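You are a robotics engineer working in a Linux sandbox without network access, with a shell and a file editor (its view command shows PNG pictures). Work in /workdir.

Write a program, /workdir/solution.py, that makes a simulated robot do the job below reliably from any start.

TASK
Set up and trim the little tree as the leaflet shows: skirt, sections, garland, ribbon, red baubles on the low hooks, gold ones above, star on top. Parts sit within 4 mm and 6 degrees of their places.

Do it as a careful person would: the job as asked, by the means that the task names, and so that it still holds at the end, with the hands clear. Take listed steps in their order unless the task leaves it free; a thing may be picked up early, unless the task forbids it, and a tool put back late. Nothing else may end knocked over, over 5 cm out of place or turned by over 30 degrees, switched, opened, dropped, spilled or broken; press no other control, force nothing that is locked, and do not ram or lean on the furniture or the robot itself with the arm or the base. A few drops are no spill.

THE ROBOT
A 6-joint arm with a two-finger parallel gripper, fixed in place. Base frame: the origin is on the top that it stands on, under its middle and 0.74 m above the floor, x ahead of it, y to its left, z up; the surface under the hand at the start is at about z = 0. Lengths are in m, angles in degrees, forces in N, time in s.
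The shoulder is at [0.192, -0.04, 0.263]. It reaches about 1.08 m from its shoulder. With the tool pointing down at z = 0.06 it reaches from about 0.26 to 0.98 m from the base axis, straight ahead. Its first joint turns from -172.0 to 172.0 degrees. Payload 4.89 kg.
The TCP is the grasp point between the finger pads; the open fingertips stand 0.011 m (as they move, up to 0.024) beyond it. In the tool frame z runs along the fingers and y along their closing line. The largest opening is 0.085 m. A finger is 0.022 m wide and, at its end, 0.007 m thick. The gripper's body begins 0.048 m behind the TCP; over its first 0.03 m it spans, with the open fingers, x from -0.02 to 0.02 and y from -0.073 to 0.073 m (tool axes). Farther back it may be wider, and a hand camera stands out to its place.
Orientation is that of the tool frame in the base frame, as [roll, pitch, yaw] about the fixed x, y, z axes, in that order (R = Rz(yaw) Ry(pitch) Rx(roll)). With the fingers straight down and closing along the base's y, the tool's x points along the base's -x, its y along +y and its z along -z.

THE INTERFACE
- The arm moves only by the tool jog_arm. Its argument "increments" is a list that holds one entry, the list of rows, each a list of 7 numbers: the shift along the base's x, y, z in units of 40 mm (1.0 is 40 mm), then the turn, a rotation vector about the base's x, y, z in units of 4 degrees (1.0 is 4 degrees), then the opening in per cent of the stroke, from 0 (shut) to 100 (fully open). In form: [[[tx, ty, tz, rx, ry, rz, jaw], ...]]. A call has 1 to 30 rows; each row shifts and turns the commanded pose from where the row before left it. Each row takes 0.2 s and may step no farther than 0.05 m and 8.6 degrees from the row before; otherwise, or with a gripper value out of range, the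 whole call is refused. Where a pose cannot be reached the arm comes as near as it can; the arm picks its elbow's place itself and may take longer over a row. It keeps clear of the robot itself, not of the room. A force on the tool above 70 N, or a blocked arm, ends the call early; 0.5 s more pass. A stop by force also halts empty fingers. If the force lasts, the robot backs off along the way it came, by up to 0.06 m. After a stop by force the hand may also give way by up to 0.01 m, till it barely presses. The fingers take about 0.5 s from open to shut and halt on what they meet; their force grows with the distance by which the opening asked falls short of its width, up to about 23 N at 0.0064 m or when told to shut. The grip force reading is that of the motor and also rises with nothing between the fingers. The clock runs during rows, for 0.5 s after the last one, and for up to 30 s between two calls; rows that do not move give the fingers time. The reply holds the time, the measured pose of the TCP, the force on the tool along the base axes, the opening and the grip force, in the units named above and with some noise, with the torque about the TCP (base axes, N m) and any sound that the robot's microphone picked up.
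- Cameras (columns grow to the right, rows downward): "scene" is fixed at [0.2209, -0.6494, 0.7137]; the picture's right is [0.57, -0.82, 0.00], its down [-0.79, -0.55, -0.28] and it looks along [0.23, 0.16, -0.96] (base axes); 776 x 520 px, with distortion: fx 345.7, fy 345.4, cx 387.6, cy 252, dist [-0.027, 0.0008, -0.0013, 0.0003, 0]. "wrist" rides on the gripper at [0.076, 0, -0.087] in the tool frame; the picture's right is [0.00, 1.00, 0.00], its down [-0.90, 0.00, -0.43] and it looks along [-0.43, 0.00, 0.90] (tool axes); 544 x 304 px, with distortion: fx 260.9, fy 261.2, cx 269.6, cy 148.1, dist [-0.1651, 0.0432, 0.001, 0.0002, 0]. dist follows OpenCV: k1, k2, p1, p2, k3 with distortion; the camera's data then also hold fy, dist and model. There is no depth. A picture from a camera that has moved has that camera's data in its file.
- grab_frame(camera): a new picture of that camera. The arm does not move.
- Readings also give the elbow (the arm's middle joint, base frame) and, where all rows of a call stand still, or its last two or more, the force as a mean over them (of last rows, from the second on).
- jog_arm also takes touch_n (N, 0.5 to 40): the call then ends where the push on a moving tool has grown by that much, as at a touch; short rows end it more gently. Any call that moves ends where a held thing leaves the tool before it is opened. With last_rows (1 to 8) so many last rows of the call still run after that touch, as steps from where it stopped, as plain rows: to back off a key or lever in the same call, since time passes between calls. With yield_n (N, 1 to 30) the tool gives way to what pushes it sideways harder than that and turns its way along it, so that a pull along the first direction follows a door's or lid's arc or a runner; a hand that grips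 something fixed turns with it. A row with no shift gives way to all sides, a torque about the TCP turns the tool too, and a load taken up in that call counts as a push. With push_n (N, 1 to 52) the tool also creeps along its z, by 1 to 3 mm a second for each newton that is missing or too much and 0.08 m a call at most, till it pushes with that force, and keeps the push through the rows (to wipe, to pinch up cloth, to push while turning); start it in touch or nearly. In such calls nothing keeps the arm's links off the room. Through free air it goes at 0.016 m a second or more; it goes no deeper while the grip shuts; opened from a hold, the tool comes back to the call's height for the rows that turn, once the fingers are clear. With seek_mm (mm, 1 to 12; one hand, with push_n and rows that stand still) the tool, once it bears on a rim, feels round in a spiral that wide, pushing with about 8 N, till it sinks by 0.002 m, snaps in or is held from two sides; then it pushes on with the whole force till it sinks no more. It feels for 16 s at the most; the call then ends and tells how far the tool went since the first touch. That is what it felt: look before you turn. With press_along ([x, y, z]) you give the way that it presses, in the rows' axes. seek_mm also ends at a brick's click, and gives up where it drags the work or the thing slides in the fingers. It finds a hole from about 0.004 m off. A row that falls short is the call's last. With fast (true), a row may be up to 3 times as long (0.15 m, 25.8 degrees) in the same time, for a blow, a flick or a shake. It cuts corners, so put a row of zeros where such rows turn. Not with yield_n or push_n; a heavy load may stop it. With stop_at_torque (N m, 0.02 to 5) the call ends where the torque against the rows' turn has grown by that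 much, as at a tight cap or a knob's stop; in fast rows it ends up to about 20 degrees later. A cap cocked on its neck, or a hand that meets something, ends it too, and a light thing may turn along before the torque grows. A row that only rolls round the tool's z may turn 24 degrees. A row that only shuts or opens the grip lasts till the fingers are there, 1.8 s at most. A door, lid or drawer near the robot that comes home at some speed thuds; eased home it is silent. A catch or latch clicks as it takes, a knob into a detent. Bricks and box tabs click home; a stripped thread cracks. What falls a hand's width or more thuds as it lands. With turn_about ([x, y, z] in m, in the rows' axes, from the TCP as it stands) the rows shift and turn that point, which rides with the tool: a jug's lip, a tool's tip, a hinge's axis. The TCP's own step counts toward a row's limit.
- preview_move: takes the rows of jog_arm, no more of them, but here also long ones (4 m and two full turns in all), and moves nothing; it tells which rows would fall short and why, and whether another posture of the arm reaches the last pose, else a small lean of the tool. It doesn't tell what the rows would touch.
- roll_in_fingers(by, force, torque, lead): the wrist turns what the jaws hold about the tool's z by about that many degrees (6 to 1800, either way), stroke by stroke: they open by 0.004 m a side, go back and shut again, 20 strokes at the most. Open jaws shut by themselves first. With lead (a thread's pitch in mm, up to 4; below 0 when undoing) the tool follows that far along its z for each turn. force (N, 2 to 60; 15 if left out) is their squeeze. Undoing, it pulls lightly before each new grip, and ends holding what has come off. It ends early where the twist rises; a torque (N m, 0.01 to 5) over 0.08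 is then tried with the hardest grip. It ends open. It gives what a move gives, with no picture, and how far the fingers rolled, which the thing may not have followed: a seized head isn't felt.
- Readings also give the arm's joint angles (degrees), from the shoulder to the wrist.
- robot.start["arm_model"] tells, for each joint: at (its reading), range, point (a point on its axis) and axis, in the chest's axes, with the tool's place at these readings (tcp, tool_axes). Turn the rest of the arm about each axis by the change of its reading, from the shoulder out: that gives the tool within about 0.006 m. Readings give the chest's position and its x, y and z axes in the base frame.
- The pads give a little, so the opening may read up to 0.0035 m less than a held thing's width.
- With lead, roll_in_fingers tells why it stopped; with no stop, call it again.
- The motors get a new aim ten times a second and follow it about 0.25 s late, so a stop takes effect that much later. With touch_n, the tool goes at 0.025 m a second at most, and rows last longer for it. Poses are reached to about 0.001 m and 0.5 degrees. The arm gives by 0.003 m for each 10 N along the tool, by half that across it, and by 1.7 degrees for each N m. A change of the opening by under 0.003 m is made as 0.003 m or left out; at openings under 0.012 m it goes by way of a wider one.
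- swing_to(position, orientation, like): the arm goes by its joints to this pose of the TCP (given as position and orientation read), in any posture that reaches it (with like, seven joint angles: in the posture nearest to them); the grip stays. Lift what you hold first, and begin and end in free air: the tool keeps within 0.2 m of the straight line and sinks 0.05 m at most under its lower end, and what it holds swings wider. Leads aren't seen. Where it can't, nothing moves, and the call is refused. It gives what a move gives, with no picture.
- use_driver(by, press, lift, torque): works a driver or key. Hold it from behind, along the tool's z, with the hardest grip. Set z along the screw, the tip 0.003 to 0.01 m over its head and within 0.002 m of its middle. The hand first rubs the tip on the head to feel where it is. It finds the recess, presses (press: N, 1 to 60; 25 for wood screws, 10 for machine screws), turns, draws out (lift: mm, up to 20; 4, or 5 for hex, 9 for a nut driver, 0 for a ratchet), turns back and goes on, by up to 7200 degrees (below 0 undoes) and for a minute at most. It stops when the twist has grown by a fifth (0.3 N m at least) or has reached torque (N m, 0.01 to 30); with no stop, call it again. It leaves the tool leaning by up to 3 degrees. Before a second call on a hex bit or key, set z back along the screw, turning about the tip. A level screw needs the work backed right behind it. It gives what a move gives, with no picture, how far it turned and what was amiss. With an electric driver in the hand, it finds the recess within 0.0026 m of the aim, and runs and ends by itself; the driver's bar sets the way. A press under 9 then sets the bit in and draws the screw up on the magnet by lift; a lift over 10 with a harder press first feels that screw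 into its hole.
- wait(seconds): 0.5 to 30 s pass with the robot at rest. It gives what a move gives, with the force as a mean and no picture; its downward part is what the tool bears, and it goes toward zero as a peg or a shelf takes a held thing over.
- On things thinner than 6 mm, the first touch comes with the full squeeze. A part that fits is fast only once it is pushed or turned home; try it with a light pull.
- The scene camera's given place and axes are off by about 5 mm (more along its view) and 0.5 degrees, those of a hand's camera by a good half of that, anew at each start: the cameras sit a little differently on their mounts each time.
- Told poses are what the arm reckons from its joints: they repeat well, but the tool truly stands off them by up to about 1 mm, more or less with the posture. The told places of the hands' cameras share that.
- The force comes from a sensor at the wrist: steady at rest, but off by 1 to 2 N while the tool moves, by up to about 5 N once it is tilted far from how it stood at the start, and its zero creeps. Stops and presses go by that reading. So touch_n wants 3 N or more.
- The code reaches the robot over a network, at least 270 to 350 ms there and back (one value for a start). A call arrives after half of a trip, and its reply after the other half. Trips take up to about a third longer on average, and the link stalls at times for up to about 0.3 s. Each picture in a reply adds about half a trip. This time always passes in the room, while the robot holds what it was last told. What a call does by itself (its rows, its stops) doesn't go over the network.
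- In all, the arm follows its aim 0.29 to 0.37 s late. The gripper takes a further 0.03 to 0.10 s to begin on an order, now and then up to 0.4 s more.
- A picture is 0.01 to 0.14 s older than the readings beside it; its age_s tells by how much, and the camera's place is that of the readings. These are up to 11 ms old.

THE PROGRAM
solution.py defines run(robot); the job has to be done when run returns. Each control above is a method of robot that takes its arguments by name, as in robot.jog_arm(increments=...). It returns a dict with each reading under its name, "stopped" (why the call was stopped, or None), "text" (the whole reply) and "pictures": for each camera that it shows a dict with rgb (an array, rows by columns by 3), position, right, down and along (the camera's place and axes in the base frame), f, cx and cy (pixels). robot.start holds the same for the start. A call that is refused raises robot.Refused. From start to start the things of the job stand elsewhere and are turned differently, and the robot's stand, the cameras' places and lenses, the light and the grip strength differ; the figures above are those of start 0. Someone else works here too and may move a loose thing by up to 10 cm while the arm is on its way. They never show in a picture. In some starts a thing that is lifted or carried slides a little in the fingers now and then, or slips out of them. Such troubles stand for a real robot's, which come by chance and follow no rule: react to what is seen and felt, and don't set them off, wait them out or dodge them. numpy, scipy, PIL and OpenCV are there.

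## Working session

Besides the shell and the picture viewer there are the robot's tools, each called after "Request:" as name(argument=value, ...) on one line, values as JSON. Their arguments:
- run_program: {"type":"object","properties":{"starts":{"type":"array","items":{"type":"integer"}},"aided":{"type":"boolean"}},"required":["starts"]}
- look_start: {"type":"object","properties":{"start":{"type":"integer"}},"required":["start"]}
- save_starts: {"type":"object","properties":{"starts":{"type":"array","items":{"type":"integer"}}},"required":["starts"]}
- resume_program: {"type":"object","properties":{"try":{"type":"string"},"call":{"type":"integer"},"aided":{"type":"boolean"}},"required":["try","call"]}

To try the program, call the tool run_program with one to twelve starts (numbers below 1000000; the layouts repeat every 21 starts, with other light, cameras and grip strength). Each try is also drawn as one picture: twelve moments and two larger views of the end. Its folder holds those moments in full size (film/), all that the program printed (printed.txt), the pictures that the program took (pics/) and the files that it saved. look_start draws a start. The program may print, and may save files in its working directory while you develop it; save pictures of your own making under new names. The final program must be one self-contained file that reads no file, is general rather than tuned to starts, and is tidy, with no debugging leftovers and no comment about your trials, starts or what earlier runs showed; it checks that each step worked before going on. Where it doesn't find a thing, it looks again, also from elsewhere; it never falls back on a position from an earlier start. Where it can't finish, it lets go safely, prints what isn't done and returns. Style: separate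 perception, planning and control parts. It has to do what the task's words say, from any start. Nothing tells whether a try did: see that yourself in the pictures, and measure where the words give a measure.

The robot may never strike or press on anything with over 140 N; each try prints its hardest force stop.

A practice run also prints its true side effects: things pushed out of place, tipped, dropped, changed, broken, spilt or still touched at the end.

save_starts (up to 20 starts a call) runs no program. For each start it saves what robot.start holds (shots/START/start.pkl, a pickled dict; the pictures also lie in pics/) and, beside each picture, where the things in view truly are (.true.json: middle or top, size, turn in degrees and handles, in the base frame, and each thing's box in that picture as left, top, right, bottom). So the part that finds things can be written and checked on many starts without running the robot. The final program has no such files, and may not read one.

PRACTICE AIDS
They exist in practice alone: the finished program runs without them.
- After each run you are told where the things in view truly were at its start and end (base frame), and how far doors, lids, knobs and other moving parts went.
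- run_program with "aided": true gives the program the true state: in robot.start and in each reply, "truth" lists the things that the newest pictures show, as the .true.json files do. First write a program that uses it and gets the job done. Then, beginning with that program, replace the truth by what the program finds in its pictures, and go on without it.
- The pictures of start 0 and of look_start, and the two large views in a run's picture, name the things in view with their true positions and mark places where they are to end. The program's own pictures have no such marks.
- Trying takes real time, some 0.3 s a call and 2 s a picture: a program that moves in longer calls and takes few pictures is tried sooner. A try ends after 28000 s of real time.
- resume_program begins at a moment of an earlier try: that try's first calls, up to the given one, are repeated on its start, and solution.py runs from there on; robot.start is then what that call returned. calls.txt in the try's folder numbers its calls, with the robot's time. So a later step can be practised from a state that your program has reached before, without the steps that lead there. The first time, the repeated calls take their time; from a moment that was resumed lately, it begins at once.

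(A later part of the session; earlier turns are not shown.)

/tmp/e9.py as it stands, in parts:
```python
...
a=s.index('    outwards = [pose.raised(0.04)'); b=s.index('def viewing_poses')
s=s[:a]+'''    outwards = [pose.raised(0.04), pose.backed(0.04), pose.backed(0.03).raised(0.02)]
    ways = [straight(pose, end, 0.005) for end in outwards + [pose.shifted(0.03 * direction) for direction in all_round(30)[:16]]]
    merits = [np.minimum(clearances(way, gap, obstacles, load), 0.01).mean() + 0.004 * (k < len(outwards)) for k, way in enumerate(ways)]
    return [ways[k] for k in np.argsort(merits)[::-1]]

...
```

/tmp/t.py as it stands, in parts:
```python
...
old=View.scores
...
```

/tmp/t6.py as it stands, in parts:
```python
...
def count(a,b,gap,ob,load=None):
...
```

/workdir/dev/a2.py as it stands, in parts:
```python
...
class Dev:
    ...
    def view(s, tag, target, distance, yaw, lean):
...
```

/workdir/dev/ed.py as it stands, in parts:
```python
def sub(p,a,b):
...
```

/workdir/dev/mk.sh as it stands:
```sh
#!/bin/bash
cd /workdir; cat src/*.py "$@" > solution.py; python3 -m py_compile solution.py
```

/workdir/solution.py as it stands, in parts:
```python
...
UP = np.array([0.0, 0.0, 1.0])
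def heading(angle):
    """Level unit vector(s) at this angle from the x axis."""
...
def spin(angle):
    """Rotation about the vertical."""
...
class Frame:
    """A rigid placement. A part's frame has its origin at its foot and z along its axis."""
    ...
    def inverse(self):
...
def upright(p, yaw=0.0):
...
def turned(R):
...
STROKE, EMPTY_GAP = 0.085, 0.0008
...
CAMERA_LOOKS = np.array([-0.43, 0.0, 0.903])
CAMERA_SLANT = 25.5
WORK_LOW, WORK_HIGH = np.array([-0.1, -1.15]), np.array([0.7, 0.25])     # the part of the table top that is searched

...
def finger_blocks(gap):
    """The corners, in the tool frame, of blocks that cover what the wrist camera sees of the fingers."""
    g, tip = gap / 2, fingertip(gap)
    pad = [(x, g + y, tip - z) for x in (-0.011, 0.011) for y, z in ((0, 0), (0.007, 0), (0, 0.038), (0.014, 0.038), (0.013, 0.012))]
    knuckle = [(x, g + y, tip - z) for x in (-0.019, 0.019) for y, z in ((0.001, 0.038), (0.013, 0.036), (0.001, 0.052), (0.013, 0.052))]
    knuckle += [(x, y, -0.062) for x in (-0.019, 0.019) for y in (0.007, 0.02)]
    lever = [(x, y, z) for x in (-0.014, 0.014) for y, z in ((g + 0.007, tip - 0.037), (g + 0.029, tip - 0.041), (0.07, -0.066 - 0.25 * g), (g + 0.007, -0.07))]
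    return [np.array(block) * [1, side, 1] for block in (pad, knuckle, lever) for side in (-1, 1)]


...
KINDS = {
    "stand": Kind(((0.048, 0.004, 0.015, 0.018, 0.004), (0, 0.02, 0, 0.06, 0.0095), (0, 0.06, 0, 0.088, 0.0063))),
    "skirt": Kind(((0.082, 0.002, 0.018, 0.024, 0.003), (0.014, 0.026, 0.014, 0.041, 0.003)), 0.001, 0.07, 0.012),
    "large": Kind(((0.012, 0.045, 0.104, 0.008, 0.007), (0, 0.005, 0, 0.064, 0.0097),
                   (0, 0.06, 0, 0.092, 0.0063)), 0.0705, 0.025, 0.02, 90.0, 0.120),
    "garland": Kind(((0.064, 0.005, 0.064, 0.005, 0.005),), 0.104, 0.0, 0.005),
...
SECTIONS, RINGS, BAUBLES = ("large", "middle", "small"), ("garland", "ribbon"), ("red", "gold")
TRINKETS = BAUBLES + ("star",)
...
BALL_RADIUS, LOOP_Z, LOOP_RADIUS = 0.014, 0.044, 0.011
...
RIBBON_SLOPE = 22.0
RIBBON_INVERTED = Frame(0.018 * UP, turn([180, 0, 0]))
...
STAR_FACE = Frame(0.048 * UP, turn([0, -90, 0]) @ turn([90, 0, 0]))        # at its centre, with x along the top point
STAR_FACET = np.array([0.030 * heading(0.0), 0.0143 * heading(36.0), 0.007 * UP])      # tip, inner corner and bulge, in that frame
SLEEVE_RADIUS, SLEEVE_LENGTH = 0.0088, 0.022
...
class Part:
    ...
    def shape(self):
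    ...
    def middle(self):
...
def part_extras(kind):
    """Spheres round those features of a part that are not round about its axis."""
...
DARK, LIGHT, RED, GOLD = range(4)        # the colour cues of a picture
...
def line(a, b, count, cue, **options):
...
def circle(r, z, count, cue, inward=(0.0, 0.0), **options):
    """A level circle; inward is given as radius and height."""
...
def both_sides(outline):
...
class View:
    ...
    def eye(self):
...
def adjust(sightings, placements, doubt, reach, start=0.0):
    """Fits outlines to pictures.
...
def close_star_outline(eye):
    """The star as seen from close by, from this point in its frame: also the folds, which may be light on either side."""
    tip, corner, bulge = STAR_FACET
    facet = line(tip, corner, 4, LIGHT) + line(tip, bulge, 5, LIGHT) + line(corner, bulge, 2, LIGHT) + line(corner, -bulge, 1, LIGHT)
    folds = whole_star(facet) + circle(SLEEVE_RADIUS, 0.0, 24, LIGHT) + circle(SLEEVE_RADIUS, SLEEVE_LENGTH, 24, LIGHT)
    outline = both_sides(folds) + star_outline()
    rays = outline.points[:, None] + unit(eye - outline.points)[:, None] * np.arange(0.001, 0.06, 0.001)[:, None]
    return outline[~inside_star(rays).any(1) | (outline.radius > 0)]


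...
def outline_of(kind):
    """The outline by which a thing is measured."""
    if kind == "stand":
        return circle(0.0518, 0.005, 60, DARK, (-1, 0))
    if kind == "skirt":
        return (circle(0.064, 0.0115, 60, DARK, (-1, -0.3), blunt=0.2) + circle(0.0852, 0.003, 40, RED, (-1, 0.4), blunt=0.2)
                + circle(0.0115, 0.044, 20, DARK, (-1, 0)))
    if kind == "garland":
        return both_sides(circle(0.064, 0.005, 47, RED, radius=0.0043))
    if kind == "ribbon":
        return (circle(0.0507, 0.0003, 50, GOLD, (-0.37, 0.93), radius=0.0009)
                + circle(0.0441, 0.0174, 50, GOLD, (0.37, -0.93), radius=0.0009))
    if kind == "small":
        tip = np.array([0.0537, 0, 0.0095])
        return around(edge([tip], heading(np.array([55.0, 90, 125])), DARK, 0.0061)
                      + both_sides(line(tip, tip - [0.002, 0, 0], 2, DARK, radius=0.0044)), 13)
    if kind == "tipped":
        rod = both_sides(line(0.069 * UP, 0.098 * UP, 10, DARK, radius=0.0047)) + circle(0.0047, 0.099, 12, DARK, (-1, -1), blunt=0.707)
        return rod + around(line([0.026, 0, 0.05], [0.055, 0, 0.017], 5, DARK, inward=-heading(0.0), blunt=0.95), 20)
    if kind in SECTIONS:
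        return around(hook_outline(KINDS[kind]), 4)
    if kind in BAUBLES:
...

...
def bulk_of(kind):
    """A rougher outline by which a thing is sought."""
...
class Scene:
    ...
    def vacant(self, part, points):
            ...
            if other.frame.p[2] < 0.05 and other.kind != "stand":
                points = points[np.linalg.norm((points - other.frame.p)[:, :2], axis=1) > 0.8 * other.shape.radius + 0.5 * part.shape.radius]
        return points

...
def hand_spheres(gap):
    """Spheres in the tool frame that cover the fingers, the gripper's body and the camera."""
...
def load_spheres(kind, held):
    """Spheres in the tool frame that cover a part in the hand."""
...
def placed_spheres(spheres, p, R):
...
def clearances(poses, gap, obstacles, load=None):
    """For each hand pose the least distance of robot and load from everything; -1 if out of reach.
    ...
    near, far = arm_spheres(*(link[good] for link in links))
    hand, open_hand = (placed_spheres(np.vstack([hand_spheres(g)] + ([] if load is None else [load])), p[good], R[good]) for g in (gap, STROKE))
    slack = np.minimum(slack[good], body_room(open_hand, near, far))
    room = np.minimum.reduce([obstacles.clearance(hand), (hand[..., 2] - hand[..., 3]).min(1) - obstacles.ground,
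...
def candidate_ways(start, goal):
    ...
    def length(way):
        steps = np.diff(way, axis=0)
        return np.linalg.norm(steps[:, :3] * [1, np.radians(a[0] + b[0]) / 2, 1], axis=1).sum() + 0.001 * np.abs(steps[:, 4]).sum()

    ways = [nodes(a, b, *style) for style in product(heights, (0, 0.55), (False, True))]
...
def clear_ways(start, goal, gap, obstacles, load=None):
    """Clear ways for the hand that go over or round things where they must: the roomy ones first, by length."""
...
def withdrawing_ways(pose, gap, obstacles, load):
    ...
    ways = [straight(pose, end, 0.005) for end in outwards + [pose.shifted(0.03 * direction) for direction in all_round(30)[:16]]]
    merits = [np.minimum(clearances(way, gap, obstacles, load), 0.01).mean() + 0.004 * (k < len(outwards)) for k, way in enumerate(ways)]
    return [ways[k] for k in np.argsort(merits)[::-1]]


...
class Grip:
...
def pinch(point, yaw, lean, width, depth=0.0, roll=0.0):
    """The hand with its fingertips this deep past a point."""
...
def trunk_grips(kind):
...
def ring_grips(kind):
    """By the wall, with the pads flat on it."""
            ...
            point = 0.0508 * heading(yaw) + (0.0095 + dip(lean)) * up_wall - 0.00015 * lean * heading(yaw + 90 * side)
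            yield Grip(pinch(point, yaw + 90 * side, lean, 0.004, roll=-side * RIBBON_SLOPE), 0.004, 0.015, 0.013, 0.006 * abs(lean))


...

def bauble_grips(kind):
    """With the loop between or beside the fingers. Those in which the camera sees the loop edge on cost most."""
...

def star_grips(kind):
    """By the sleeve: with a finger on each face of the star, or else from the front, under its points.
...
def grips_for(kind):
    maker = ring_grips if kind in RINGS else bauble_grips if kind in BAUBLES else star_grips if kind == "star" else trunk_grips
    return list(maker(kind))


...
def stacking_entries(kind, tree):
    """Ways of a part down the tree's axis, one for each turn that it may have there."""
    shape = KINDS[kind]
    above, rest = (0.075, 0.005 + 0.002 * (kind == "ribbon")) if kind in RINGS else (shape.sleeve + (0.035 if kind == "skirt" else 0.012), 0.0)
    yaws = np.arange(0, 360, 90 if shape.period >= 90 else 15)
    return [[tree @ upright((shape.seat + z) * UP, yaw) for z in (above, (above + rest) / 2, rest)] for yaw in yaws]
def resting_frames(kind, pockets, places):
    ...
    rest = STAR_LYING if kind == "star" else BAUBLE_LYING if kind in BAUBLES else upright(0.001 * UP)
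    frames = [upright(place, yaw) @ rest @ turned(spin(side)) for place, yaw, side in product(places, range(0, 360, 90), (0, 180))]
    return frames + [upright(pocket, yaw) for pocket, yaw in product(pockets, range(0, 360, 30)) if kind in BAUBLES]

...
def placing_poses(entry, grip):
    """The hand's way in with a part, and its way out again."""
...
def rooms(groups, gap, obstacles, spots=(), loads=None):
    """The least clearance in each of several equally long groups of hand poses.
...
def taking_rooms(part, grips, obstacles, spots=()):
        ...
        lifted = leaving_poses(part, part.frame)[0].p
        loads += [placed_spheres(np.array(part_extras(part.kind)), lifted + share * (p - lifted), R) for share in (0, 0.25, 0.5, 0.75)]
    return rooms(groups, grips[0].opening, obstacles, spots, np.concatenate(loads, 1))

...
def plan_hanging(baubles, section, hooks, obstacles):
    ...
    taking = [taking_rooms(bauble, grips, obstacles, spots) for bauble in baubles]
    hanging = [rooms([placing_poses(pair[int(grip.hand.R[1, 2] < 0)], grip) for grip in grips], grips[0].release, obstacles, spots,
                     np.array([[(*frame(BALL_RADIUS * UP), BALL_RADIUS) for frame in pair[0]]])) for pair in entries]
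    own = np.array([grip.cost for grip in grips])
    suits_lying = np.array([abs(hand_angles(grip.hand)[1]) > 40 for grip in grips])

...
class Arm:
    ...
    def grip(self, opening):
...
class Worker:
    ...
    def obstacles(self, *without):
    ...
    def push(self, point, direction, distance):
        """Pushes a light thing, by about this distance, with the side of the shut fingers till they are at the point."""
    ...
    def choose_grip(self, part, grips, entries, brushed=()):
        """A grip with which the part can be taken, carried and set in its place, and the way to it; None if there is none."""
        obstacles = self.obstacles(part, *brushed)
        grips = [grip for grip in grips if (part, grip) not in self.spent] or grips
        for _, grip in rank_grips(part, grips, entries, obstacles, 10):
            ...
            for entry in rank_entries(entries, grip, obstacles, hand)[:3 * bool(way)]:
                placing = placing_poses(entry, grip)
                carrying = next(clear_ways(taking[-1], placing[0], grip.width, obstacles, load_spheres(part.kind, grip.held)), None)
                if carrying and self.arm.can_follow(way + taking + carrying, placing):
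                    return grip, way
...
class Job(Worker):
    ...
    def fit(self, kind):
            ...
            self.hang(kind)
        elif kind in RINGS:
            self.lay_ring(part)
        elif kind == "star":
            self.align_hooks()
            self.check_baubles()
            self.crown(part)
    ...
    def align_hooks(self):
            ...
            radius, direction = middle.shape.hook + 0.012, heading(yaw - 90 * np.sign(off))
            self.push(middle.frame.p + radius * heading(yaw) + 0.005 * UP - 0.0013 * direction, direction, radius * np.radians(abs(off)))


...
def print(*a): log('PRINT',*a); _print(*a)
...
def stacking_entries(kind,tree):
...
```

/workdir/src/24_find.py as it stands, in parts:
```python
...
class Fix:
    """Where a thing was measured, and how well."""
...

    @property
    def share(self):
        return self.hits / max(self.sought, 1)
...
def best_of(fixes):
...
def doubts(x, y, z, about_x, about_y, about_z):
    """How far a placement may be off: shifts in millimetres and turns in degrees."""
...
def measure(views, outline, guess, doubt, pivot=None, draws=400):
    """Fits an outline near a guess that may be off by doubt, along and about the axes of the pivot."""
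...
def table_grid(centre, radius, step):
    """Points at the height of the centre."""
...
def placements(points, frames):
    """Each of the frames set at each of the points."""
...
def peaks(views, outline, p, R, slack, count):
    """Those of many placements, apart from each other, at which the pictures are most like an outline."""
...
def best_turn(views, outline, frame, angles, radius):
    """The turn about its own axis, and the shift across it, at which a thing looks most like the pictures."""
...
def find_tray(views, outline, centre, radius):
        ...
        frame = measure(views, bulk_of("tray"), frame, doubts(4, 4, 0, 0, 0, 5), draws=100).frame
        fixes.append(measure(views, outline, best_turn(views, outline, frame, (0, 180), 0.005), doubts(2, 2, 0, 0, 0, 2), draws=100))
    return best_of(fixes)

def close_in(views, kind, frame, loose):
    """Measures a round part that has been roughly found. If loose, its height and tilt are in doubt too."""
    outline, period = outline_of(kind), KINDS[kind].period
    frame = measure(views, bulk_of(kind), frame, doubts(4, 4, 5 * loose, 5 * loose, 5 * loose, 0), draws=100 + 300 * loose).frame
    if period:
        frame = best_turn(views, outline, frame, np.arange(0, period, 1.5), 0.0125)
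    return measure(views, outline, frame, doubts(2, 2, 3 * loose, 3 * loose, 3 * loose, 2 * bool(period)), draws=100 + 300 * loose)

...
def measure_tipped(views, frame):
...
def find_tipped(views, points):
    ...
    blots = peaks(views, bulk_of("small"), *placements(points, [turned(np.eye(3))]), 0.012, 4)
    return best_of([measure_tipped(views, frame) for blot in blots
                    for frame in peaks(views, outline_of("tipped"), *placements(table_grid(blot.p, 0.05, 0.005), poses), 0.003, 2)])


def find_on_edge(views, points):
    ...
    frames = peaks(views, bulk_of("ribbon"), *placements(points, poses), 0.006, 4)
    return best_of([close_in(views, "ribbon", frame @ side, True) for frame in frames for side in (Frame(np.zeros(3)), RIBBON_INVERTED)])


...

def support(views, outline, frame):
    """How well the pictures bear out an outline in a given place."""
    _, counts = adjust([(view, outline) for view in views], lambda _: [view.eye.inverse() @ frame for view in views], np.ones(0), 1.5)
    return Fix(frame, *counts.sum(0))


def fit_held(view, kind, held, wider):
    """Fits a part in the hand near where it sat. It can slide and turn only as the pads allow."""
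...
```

```bash
cd /workdir && sed -n '/star_locate/,$p' runs/058_start2120/log.txt | cut -c1-200
```

```text
  # p010_star_locate_sight t 1044.0 hand [ 0.234 -0.26   0.152] [180. -20.   0.]
     fix tray OK 0.72/171 [ 0.1895 -0.2604 -0.    ] yaw 75.5 tilt 0.0  
     !! preview refused 67 3 would fall short: row 28, 30 (row 28: the arm would meet the robot's body; short by 0.004 m and 0.0 degrees; no clear posture reaches the last pose from here; it does with
     !! preview refused 67 3 would fall short: row 28, 30 (row 28: the arm would meet the robot's body; short by 0.004 m and 0.0 degrees; no clear posture reaches the last pose from here; it does with
     !! preview refused 70 3 would fall short: row 28, 30 (row 28: the arm would meet the robot's body; short by 0.004 m and 0.0 degrees; no clear posture reaches the last pose from here; it does with
     !! preview refused 61 3 would fall short: row 28, 30 (row 28: the arm would meet the robot's body; short by 0.006 m and 0.0 degrees; no clear posture reaches the last pose from here; it does with
     !! preview refused 64 3 would fall short: row 28, 30 (row 28: the arm would meet the robot's body; short by 0.004 m and 0.0 degrees; no clear posture reaches the last pose from here; it does with
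   grip star [ 90. -68.  -0.] world [166. -68.  -0.]
  # p011_star_take_close_on t 1050.9 hand [ 0.273 -0.182  0.047] [166. -68.  -1.]
     fix star OK 0.49/57 [ 0.2142 -0.1666  0.01  ] yaw 75.3 tilt 0.0 err 0 -1 -0 y-1 tilt 0/0 
     jog {'touch_n': 5} t 1054.0 [0.2512, -0.1761, 0.0373] left [-0.  -0.2 -0.1] F [1.8, -3.1, 1.4] gap 0.0261 None
     jog {'touch_n': 5} t 1057.8 [0.2328, -0.1717, 0.0298] left [ 0.4  0.1 -0.1] F [2.5, -2.8, 1.3] gap 0.0261 None
     shut to 0.018
  # p012_star_take_gauge t 1062.1 hand [ 0.233 -0.172  0.06 ] [165. -68.   0.]
     fix star OK 0.24/189 [ 0.2127 -0.1665  0.0387] yaw 74.3 tilt 0.3 err -0 -0 -1 y-1 tilt 0/0 change [-0.2  1.1 -1.3] [ 0.2  0.2 -1. ]
  # p013_star_bring_gauge t 1072.2 hand [ 0.276 -0.519  0.35 ] [  9. -68.  -0.]
     fix star OK 0.20/181 [ 0.2947 -0.5168  0.3267] yaw -86.9 tilt 2.5 err 0 -1 -3 y1 tilt 2/1 change [ 0.9 -2.2 -2. ] [-2.3  0.6 -5.2]
     jog {'touch_n': 12} t 1084.5 [0.2768, -0.5197, 0.3128] left [ 0.6  0.7 -8.4] F [-1.3, 1.5, 1.8] gap 0.0177 stopped in row 30: the force on the tool changed by as much as was ask
     jog {'touch_n': 5} t 1088.5 [0.2773, -0.5193, 0.3054] left [-0.5 -0.4  0.4] F [-1.1, 1.3, -0.4] gap 0.0209 None
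  # p014_star_stack_check_place t 1099.8 hand [ 0.287 -0.588  0.383] [ 84. -50.  -1.]
     fix star OK 0.35/54 [ 0.2962 -0.5162  0.2937] yaw -81.1 tilt 0.0 err -1 -2 -0 y-1 tilt 0/0 
   grip star [180.  15.   0.] world [99. 15. -0.]
  # p015_star_take_close_on t 1106.5 hand [ 0.294 -0.498  0.369] [98. 15. -0.]
     fix star OK 0.44/53 [ 0.295  -0.5141  0.2926] yaw -81.6 tilt 1.6 err -1 -1 -1 y-2 tilt 2/0 
     jog {'touch_n': 5} t 1109.5 [0.2944, -0.5034, 0.3445] left [-0.1 -0.3 -0.1] F [1.1, -0.9, 1.5] gap 0.0307 None
     jog {'touch_n': 5} t 1113.3 [0.2943, -0.5075, 0.3244] left [ 0.4 -1.   0.6] F [0.8, -0.6, 1.6] gap 0.0307 None
     shut to 0.018
  # p016_star_take_gauge t 1117.6 hand [ 0.294 -0.507  0.354] [99. 14.  1.]
     fix star OK 0.16/143 [ 0.2951 -0.5148  0.3248] yaw -79.9 tilt 4.1 err -1 2 1 y0 tilt 4/2 change [1.7 0.1 2.6] [ 0.  -5.   1.5]
  # p017_star_bring_gauge t 1124.1 hand [ 0.291 -0.516  0.358] [179.  10.  -0.]
     fix star OK 0.17/137 [ 0.2947 -0.5156  0.3274] yaw 0.2 tilt 4.3 err -1 -1 0 y0 tilt 4/4 change [-1.2 -0.1 -0.8] [-0.3  4.2  0. ]
     jog {'touch_n': 12} t 1135.9 [0.2895, -0.5157, 0.3244] left [  0.4   0.5 -11.9] F [0.5, -0.1, 2.0] gap 0.018 stopped in row 28: the force on the tool changed by as much as was ask
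  # p018_star_stack_check_place t 1147.7 hand [ 0.295 -0.515  0.426] [ 0. 10. -0.]
     fix star OK 0.36/49 [ 0.2965 -0.5159  0.2941] yaw 0.0 tilt 0.0 err -1 -1 0 y0 tilt 0/0 
== final t 1147.7 cpu 11
     jog {'touch_n': 10} t 1151.7 [0.2951, -0.5148, 0.4652] left [ 0.1 -0.4  0.3] F [1.1, -0.9, 0.5] gap 0.0255 None
  # p019_final_run_stand_back t 1156.4 hand [ 0.296 -0.33   0.492] [90. 20.  0.]
PRINT The tree is set up and trimmed.
FINAL bauble tilts [1, 1, 1, 1, 1, 0, 0, 1]
END t 1156.4 cpu 11
```

```bash
cd /workdir && dev/mk.sh && python3 - <<'EOF'
import ast,re,collections
s=open('solution.py').read(); t=ast.parse(s)
names=collections.Counter(re.findall(r'[A-Za-z_]\w*',s))
defs=[]
for n in ast.walk(t):
    if isinstance(n,(ast.FunctionDef,ast.ClassDef)): defs.append(n.name)
    elif isinstance(n,ast.Name) and isinstance(n.ctx,ast.Store): defs.append(n.id)
    elif isinstance(n,ast.Attribute) and isinstance(n.ctx,ast.Store): defs.append(n.attr)
    elif isinstance(n,ast.alias): defs.append(n.asname or n.name)
print('single use:',sorted({d for d in defs if names[d]<2}))
# unused args / locals
for f in ast.walk(t):
    if isinstance(f,ast.FunctionDef):
        loads={n.id for n in ast.walk(f) if isinstance(n,ast.Name) and isinstance(n.ctx,ast.Load)}
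        st={n.id for n in ast.walk(f) if isinstance(n,ast.Name) and isinstance(n.ctx,ast.Store)}|{a.arg for a in f.args.args}
        u=st-loads-{'_','self'}
        if u: print(f.name,u)
print(max(len(l) for l in s.split('\n')), sum(len(l)>130 for l in s.split('\n')), len(s.split('\n')))
for k,l in enumerate(s.split('\n')):
    if len(l)>130: print(k+1,len(l),l.strip()[:100])
EOF
grep -n -i -E "start [0-9]|trial|run[s ]|earlier|debug|todo|open\(|truth" solution.py | head -20
```

```text
single use: ['CAMERA_SLANT', '__getitem__', '__matmul__', 'run', 'support']
bauble_grips {'kind'}
star_grips {'kind'}
160 22 2407
151 133 pad = [(x, g + y, tip - z) for x in (-0.011, 0.011) for y, z in ((0, 0), (0.007, 0), (0, 0.038), (0.
152 137 knuckle = [(x, g + y, tip - z) for x in (-0.019, 0.019) for y, z in ((0.001, 0.038), (0.013, 0.036),
154 160 lever = [(x, y, z) for x in (-0.014, 0.014) for y, z in ((g + 0.007, tip - 0.037), (g + 0.029, tip -
202 131 STAR_FACET = np.array([0.030 * heading(0.0), 0.0143 * heading(36.0), 0.007 * UP])      # tip, inner 
560 133 facet = line(tip, corner, 4, LIGHT) + line(tip, bulge, 5, LIGHT) + line(corner, bulge, 2, LIGHT) + l
594 136 rod = both_sides(line(0.069 * UP, 0.098 * UP, 10, DARK, radius=0.0047)) + circle(0.0047, 0.099, 12, 
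724 133 fixes.append(measure(views, outline, best_turn(views, outline, frame, (0, 180), 0.005), doubts(2, 2,
734 131 return measure(views, outline, frame, doubts(2, 2, 3 * loose, 3 * loose, 3 * loose, 2 * bool(period)
765 132 for frame in peaks(views, outline_of("tipped"), *placements(table_grid(blot.p, 0.05, 0.005), poses),
772 137 return best_of([close_in(views, "ribbon", frame @ side, True) for frame in frames for side in (Frame
819 134 _, counts = adjust([(view, outline) for view in views], lambda _: [view.eye.inverse() @ frame for vi
985 141 points = points[np.linalg.norm((points - other.frame.p)[:, :2], axis=1) > 0.8 * other.shape.radius +
1256 144 hand, open_hand = (placed_spheres(np.vstack([hand_spheres(g)] + ([] if load is None else [load])), p
1323 131 return np.linalg.norm(steps[:, :3] * [1, np.radians(a[0] + b[0]) / 2, 1], axis=1).sum() + 0.001 * np
1382 137 merits = [np.minimum(clearances(way, gap, obstacles, load), 0.01).mean() + 0.004 * (k < len(outwards
1479 133 yield Grip(pinch(point, yaw + 90 * side, lean, 0.004, roll=-side * RIBBON_SLOPE), 0.004, 0.015, 0.01
1551 143 above, rest = (0.075, 0.005 + 0.002 * (kind == "ribbon")) if kind in RINGS else (shape.sleeve + (0.0
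1559 131 frames = [upright(place, yaw) @ rest @ turned(spin(side)) for place, yaw, side in product(places, ra
1624 135 loads += [placed_spheres(np.array(part_extras(part.kind)), lifted + share * (p - lifted), R) for sha
1696 131 hanging = [rooms([placing_poses(pair[int(grip.hand.R[1, 2] < 0)], grip) for grip in grips], grips[0]
2031 132 carrying = next(clear_ways(taking[-1], placing[0], grip.width, obstacles, load_spheres(part.kind, gr
2395 137 self.push(middle.frame.p + radius * heading(yaw) + 0.005 * UP - 0.0013 * direction, direction, radiu
677:    trials = np.random.default_rng(0).normal(size=(draws, 6))
678:    turns = turn(trials[:, 3:] * doubt[3:])
679:    merit = likeness(views, outline, pivot(trials[:, :3] * doubt[:3] + turns @ local.p), pivot.R @ turns @ local.R, 0.001)
680:    merit -= 0.004 * np.sum(trials ** 2, 1)
682:    for start in [np.zeros(6), *trials[np.argsort(-merit)[:3]] * doubt]:
1785:        """Runs along a way in rows of this length (one for all of it, or one for each leg), starting and stopping smoothly."""
1863:        """Runs along a way through free air, and checks that the hand and its load have arrived."""
```

```bash
cd /workdir && cp -r src /tmp/src_058 && cat > /tmp/e3.py <<'EOF'
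exec(open('/workdir/dev/ed.py').read())
sub('10','CAMERA_SLANT = 25.5\n','')
sub('24','''def support(views, outline, frame):
    """How well the pictures bear out an outline in a given place."""
    _, counts = adjust([(view, outline) for view in views], lambda _: [view.eye.inverse() @ frame for view in views], np.ones(0), 1.5)
    return Fix(frame, *counts.sum(0))


''','')
sub('10','''    pad = [(x, g + y, tip - z) for x in (-0.011, 0.011) for y, z in ((0, 0), (0.007, 0), (0, 0.038), (0.014, 0.038), (0.013, 0.012))]
    knuckle = [(x, g + y, tip - z) for x in (-0.019, 0.019) for y, z in ((0.001, 0.038), (0.013, 0.036), (0.001, 0.052), (0.013, 0.052))]
''','''    pad = [(x, g + y, tip - z) for x in (-0.011, 0.011)
           for y, z in ((0, 0), (0.007, 0), (0, 0.038), (0.014, 0.038), (0.013, 0.012))]
    knuckle = [(x, g + y, tip - z) for x in (-0.019, 0.019)
               for y, z in ((0.001, 0.038), (0.013, 0.036), (0.001, 0.052), (0.013, 0.052))]
''')
sub('10','''    lever = [(x, y, z) for x in (-0.014, 0.014) for y, z in''','''    lever = [(x, y, z) for x in (-0.014, 0.014)
             for y, z in''')
sub('10','''STAR_FACET = np.array([0.030 * heading(0.0), 0.0143 * heading(36.0), 0.007 * UP])      # tip, inner corner and bulge, in that frame''',
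 '''STAR_FACET = np.array([0.030 * heading(0.0), 0.0143 * heading(36.0), 0.007 * UP])      # tip, inner corner and bulge''')
sub('22','''    facet = line(tip, corner, 4, LIGHT) + line(tip, bulge, 5, LIGHT) + line(corner, bulge, 2, LIGHT) + line(corner, -bulge, 1, LIGHT)
''','''    facet = (line(tip, corner, 4, LIGHT) + line(tip, bulge, 5, LIGHT)
             + line(corner, bulge, 2, LIGHT) + line(corner, -bulge, 1, LIGHT))
''')
sub('22','''        rod = both_sides(line(0.069 * UP, 0.098 * UP, 10, DARK, radius=0.0047)) + circle(0.0047, 0.099, 12, DARK, (-1, -1), blunt=0.707)
''','''        rod = (both_sides(line(0.069 * UP, 0.098 * UP, 10, DARK, radius=0.0047))
               + circle(0.0047, 0.099, 12, DARK, (-1, -1), blunt=0.707))
''')
sub('24','''        fixes.append(measure(views, outline, best_turn(views, outline, frame, (0, 180), 0.005), doubts(2, 2, 0, 0, 0, 2), draws=100))
''','''        frame = best_turn(views, outline, frame, (0, 180), 0.005)
        fixes.append(measure(views, outline, frame, doubts(2, 2, 0, 0, 0, 2), draws=100))
''')
sub('24','''    outline, period = outline_of(kind), KINDS[kind].period
    frame = measure(views, bulk_of(kind), frame, doubts(4, 4, 5 * loose, 5 * loose, 5 * loose, 0), draws=100 + 300 * loose).frame
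''','''    outline, period, draws = outline_of(kind), KINDS[kind].period, 400 if loose else 100
    frame = measure(views, bulk_of(kind), frame, doubts(4, 4, 5 * loose, 5 * loose, 5 * loose, 0), draws=draws).frame
''')
sub('24','''2 * bool(period)), draws=100 + 300 * loose)''','''2 * bool(period)), draws=draws)''')
sub('24','''    return best_of([measure_tipped(views, frame) for blot in blots
                    for frame in peaks(views, outline_of("tipped"), *placements(table_grid(blot.p, 0.05, 0.005), poses), 0.003, 2)])
''','''    frames = [frame for blot in blots
              for frame in peaks(views, outline_of("tipped"), *placements(table_grid(blot.p, 0.05, 0.005), poses), 0.003, 2)]
    return best_of([measure_tipped(views, frame) for frame in frames])
''')
sub('24','''    return best_of([close_in(views, "ribbon", frame @ side, True) for frame in frames for side in (Frame(np.zeros(3)), RIBBON_INVERTED)])
''','''    return best_of([close_in(views, "ribbon", side, True) for frame in frames for side in (frame, frame @ RIBBON_INVERTED)])
''')
sub('28','''                points = points[np.linalg.norm((points - other.frame.p)[:, :2], axis=1) > 0.8 * other.shape.radius + 0.5 * part.shape.radius]
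''','''                least = 0.8 * other.shape.radius + 0.5 * part.shape.radius
                points = points[np.linalg.norm((points - other.frame.p)[:, :2], axis=1) > least]
''')
sub('30','''    hand, open_hand = (placed_spheres(np.vstack([hand_spheres(g)] + ([] if load is None else [load])), p[good], R[good]) for g in (gap, STROKE))
''','''    loads = [] if load is None else [load]
    hand, open_hand = (placed_spheres(np.vstack([hand_spheres(g), *loads]), p[good], R[good]) for g in (gap, STROKE))
''')
sub('30','''        return np.linalg.norm(steps[:, :3] * [1, np.radians(a[0] + b[0]) / 2, 1], axis=1).sum() + 0.001 * np.abs(steps[:, 4]).sum()
''','''        metres = [1, np.radians(a[0] + b[0]) / 2, 1]
        return np.linalg.norm(steps[:, :3] * metres, axis=1).sum() + 0.001 * np.abs(steps[:, 4]).sum()
''')
sub('30','''    merits = [np.minimum(clearances(way, gap, obstacles, load), 0.01).mean() + 0.004 * (k < len(outwards)) for k, way in enumerate(ways)]
''','''    merits = [np.minimum(clearances(way, gap, obstacles, load), 0.01).mean() + 0.004 * (k < len(outwards))
              for k, way in enumerate(ways)]
''')
sub('35','''            yield Grip(pinch(point, yaw + 90 * side, lean, 0.004, roll=-side * RIBBON_SLOPE), 0.004, 0.015, 0.013, 0.006 * abs(lean))
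''','''            hand = pinch(point, yaw + 90 * side, lean, 0.004, roll=-side * RIBBON_SLOPE)
            yield Grip(hand, 0.004, 0.015, 0.013, 0.006 * abs(lean))
''')
sub('35','''    above, rest = (0.075, 0.005 + 0.002 * (kind == "ribbon")) if kind in RINGS else (shape.sleeve + (0.035 if kind == "skirt" else 0.012), 0.0)
''','''    if kind in RINGS:
        above, rest = 0.075, 0.007 if kind == "ribbon" else 0.005
    else:
        above, rest = shape.sleeve + (0.035 if kind == "skirt" else 0.012), 0.0
''')
sub('35','''    frames = [upright(place, yaw) @ rest @ turned(spin(side)) for place, yaw, side in product(places, range(0, 360, 90), (0, 180))]
''','''    frames = [upright(place, yaw) @ rest @ turned(spin(side))
              for place, yaw, side in product(places, range(0, 360, 90), (0, 180))]
''')
sub('35','''        loads += [placed_spheres(np.array(part_extras(part.kind)), lifted + share * (p - lifted), R) for share in (0, 0.25, 0.5, 0.75)]
''','''        loop = np.array(part_extras(part.kind))
        loads += [placed_spheres(loop, lifted + share * (p - lifted), R) for share in (0, 0.25, 0.5, 0.75)]
''')
sub('35','''    hanging = [rooms([placing_poses(pair[int(grip.hand.R[1, 2] < 0)], grip) for grip in grips], grips[0].release, obstacles, spots,
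                     np.array([[(*frame(BALL_RADIUS * UP), BALL_RADIUS) for frame in pair[0]]])) for pair in entries]
''','''    hanging = [rooms([placing_poses(pair[int(grip.hand.R[1, 2] < 0)], grip) for grip in grips], grips[0].release,
                     obstacles, spots, np.array([[(*frame(BALL_RADIUS * UP), BALL_RADIUS) for frame in pair[0]]]))
               for pair in entries]
''')
sub('35','def bauble_grips(kind):','def bauble_grips():')
sub('35','def star_grips(kind):','def star_grips():')
sub('35','''    maker = ring_grips if kind in RINGS else bauble_grips if kind in BAUBLES else star_grips if kind == "star" else trunk_grips
    return list(maker(kind))
''','''    if kind in TRINKETS:
        return list(star_grips() if kind == "star" else bauble_grips())
    return list(ring_grips(kind) if kind in RINGS else trunk_grips(kind))
''')
sub('50','''        obstacles = self.obstacles(part, *brushed)
        grips = [grip''','''        obstacles = self.obstacles(part, *brushed)
        grips = [grip''')
sub('50','''                placing = placing_poses(entry, grip)
                carrying = next(clear_ways(taking[-1], placing[0], grip.width, obstacles, load_spheres(part.kind, grip.held)), None)
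''','''                placing, load = placing_poses(entry, grip), load_spheres(part.kind, grip.held)
                carrying = next(clear_ways(taking[-1], placing[0], grip.width, obstacles, load), None)
''')
sub('55','''            self.push(middle.frame.p + radius * heading(yaw) + 0.005 * UP - 0.0013 * direction, direction, radius * np.radians(abs(off)))
''','''            wire = middle.frame.p + radius * heading(yaw) + 0.005 * UP - 0.0013 * direction
            self.push(wire, direction, radius * np.radians(abs(off)))
''')
sub('40','''    @property
    def pose(self):''','''    @property
    def pose(self):''')
EOF
python3 /tmp/e3.py && sed -i 's/\btrials\b/samples/g' src/24_find.py && dev/mk.sh && awk 'length>130' solution.py | wc -l; grep -n -B1 -A3 -P '^\n\n\n' solution.py | head; python3 - <<'EOF'
import re
s=open('/workdir/solution.py').read()
for m in re.finditer(r'\n\n\n\n',s): print('4 newlines at',s[:m.start()].count('\n')+1, repr(s[m.end():m.end()+50]))
for m in re.finditer(r'[^\n]\n\n?(def |class |@cache|@dataclass|# ====)',s):
    ln=s[:m.start()].count('\n')+1; prev=s.split('\n')[ln-1]
    if not prev.startswith(('@','#')): print('tight at',ln,prev[:60],'->',m.group(1))
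EOF
```

```text
0
4 newlines at 1829 'class Worker:\n    """Moves the hand among the thin'
tight at 1099         return self.accept(part, fix) -> # ====
tight at 1738     return total -> # ====
```

```bash
cd /workdir && sed -i '1d' src/50_worker.py && sed -i '1i\\' src/30_plan.py && sed -i '1i\\' src/40_arm.py && dev/mk.sh && python3 - <<'EOF'
import re
s=open('/workdir/solution.py').read()
for m in re.finditer(r'\n\n\n\n',s): print('4 newlines at',s[:m.start()].count('\n')+1, repr(s[m.end():m.end()+50]))
for m in re.finditer(r'[^\n]\n\n?(def |class |@cache|@dataclass|# ====)',s):
    ln=s[:m.start()].count('\n')+1; prev=s.split('\n')[ln-1]
    if not prev.startswith(('@','#')): print('tight at',ln,prev[:60],'->',m.group(1))
EOF
cat /tmp/src_058/*.py > /tmp/old.py; cp solution.py /tmp/new.py; cd /tmp; python3 - <<'EOF'
import old,new,numpy as np
for k in old.KINDS:
    if k=='stand': continue
    a,b=old.grips_for(k),new.grips_for(k)
    assert len(a)==len(b) and all(np.allclose(x.hand.p,y.hand.p) and np.allclose(x.hand.R,y.hand.R) and x.cost==y.cost for x,y in zip(a,b)),k
    if k not in old.BAUBLES:
        a,b=old.stacking_entries(k,old.upright([.3,-.5,0])),new.stacking_entries(k,new.upright([.3,-.5,0]))
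        assert all(np.allclose(f.p,g.p) for x,y in zip(a,b) for f,g in zip(x,y))
for k in list(old.KINDS)+['tipped']:
    assert np.allclose(old.outline_of(k).points,new.outline_of(k).points)
assert all(np.allclose(x,y) for x,y in zip(old.finger_blocks(.02),new.finger_blocks(.02)))
print('same')
EOF
cp -r /workdir/src /tmp/src_059; tail -12 /workdir/solution.py
```

```text
same
            self.push(wire, direction, radius * np.radians(abs(off)))


def run(robot):
    job = Job(robot)
    try:
        job.build()
    except Failure as trouble:
        print(f"Giving up: {trouble}.")
    job.stand_back()
    undone = [part.name for part in job.scene.parts.values() if not part.fitted]
    print("Not in place: " + ", ".join(undone) + "." if undone else "The tree is set up and trimmed.")
```

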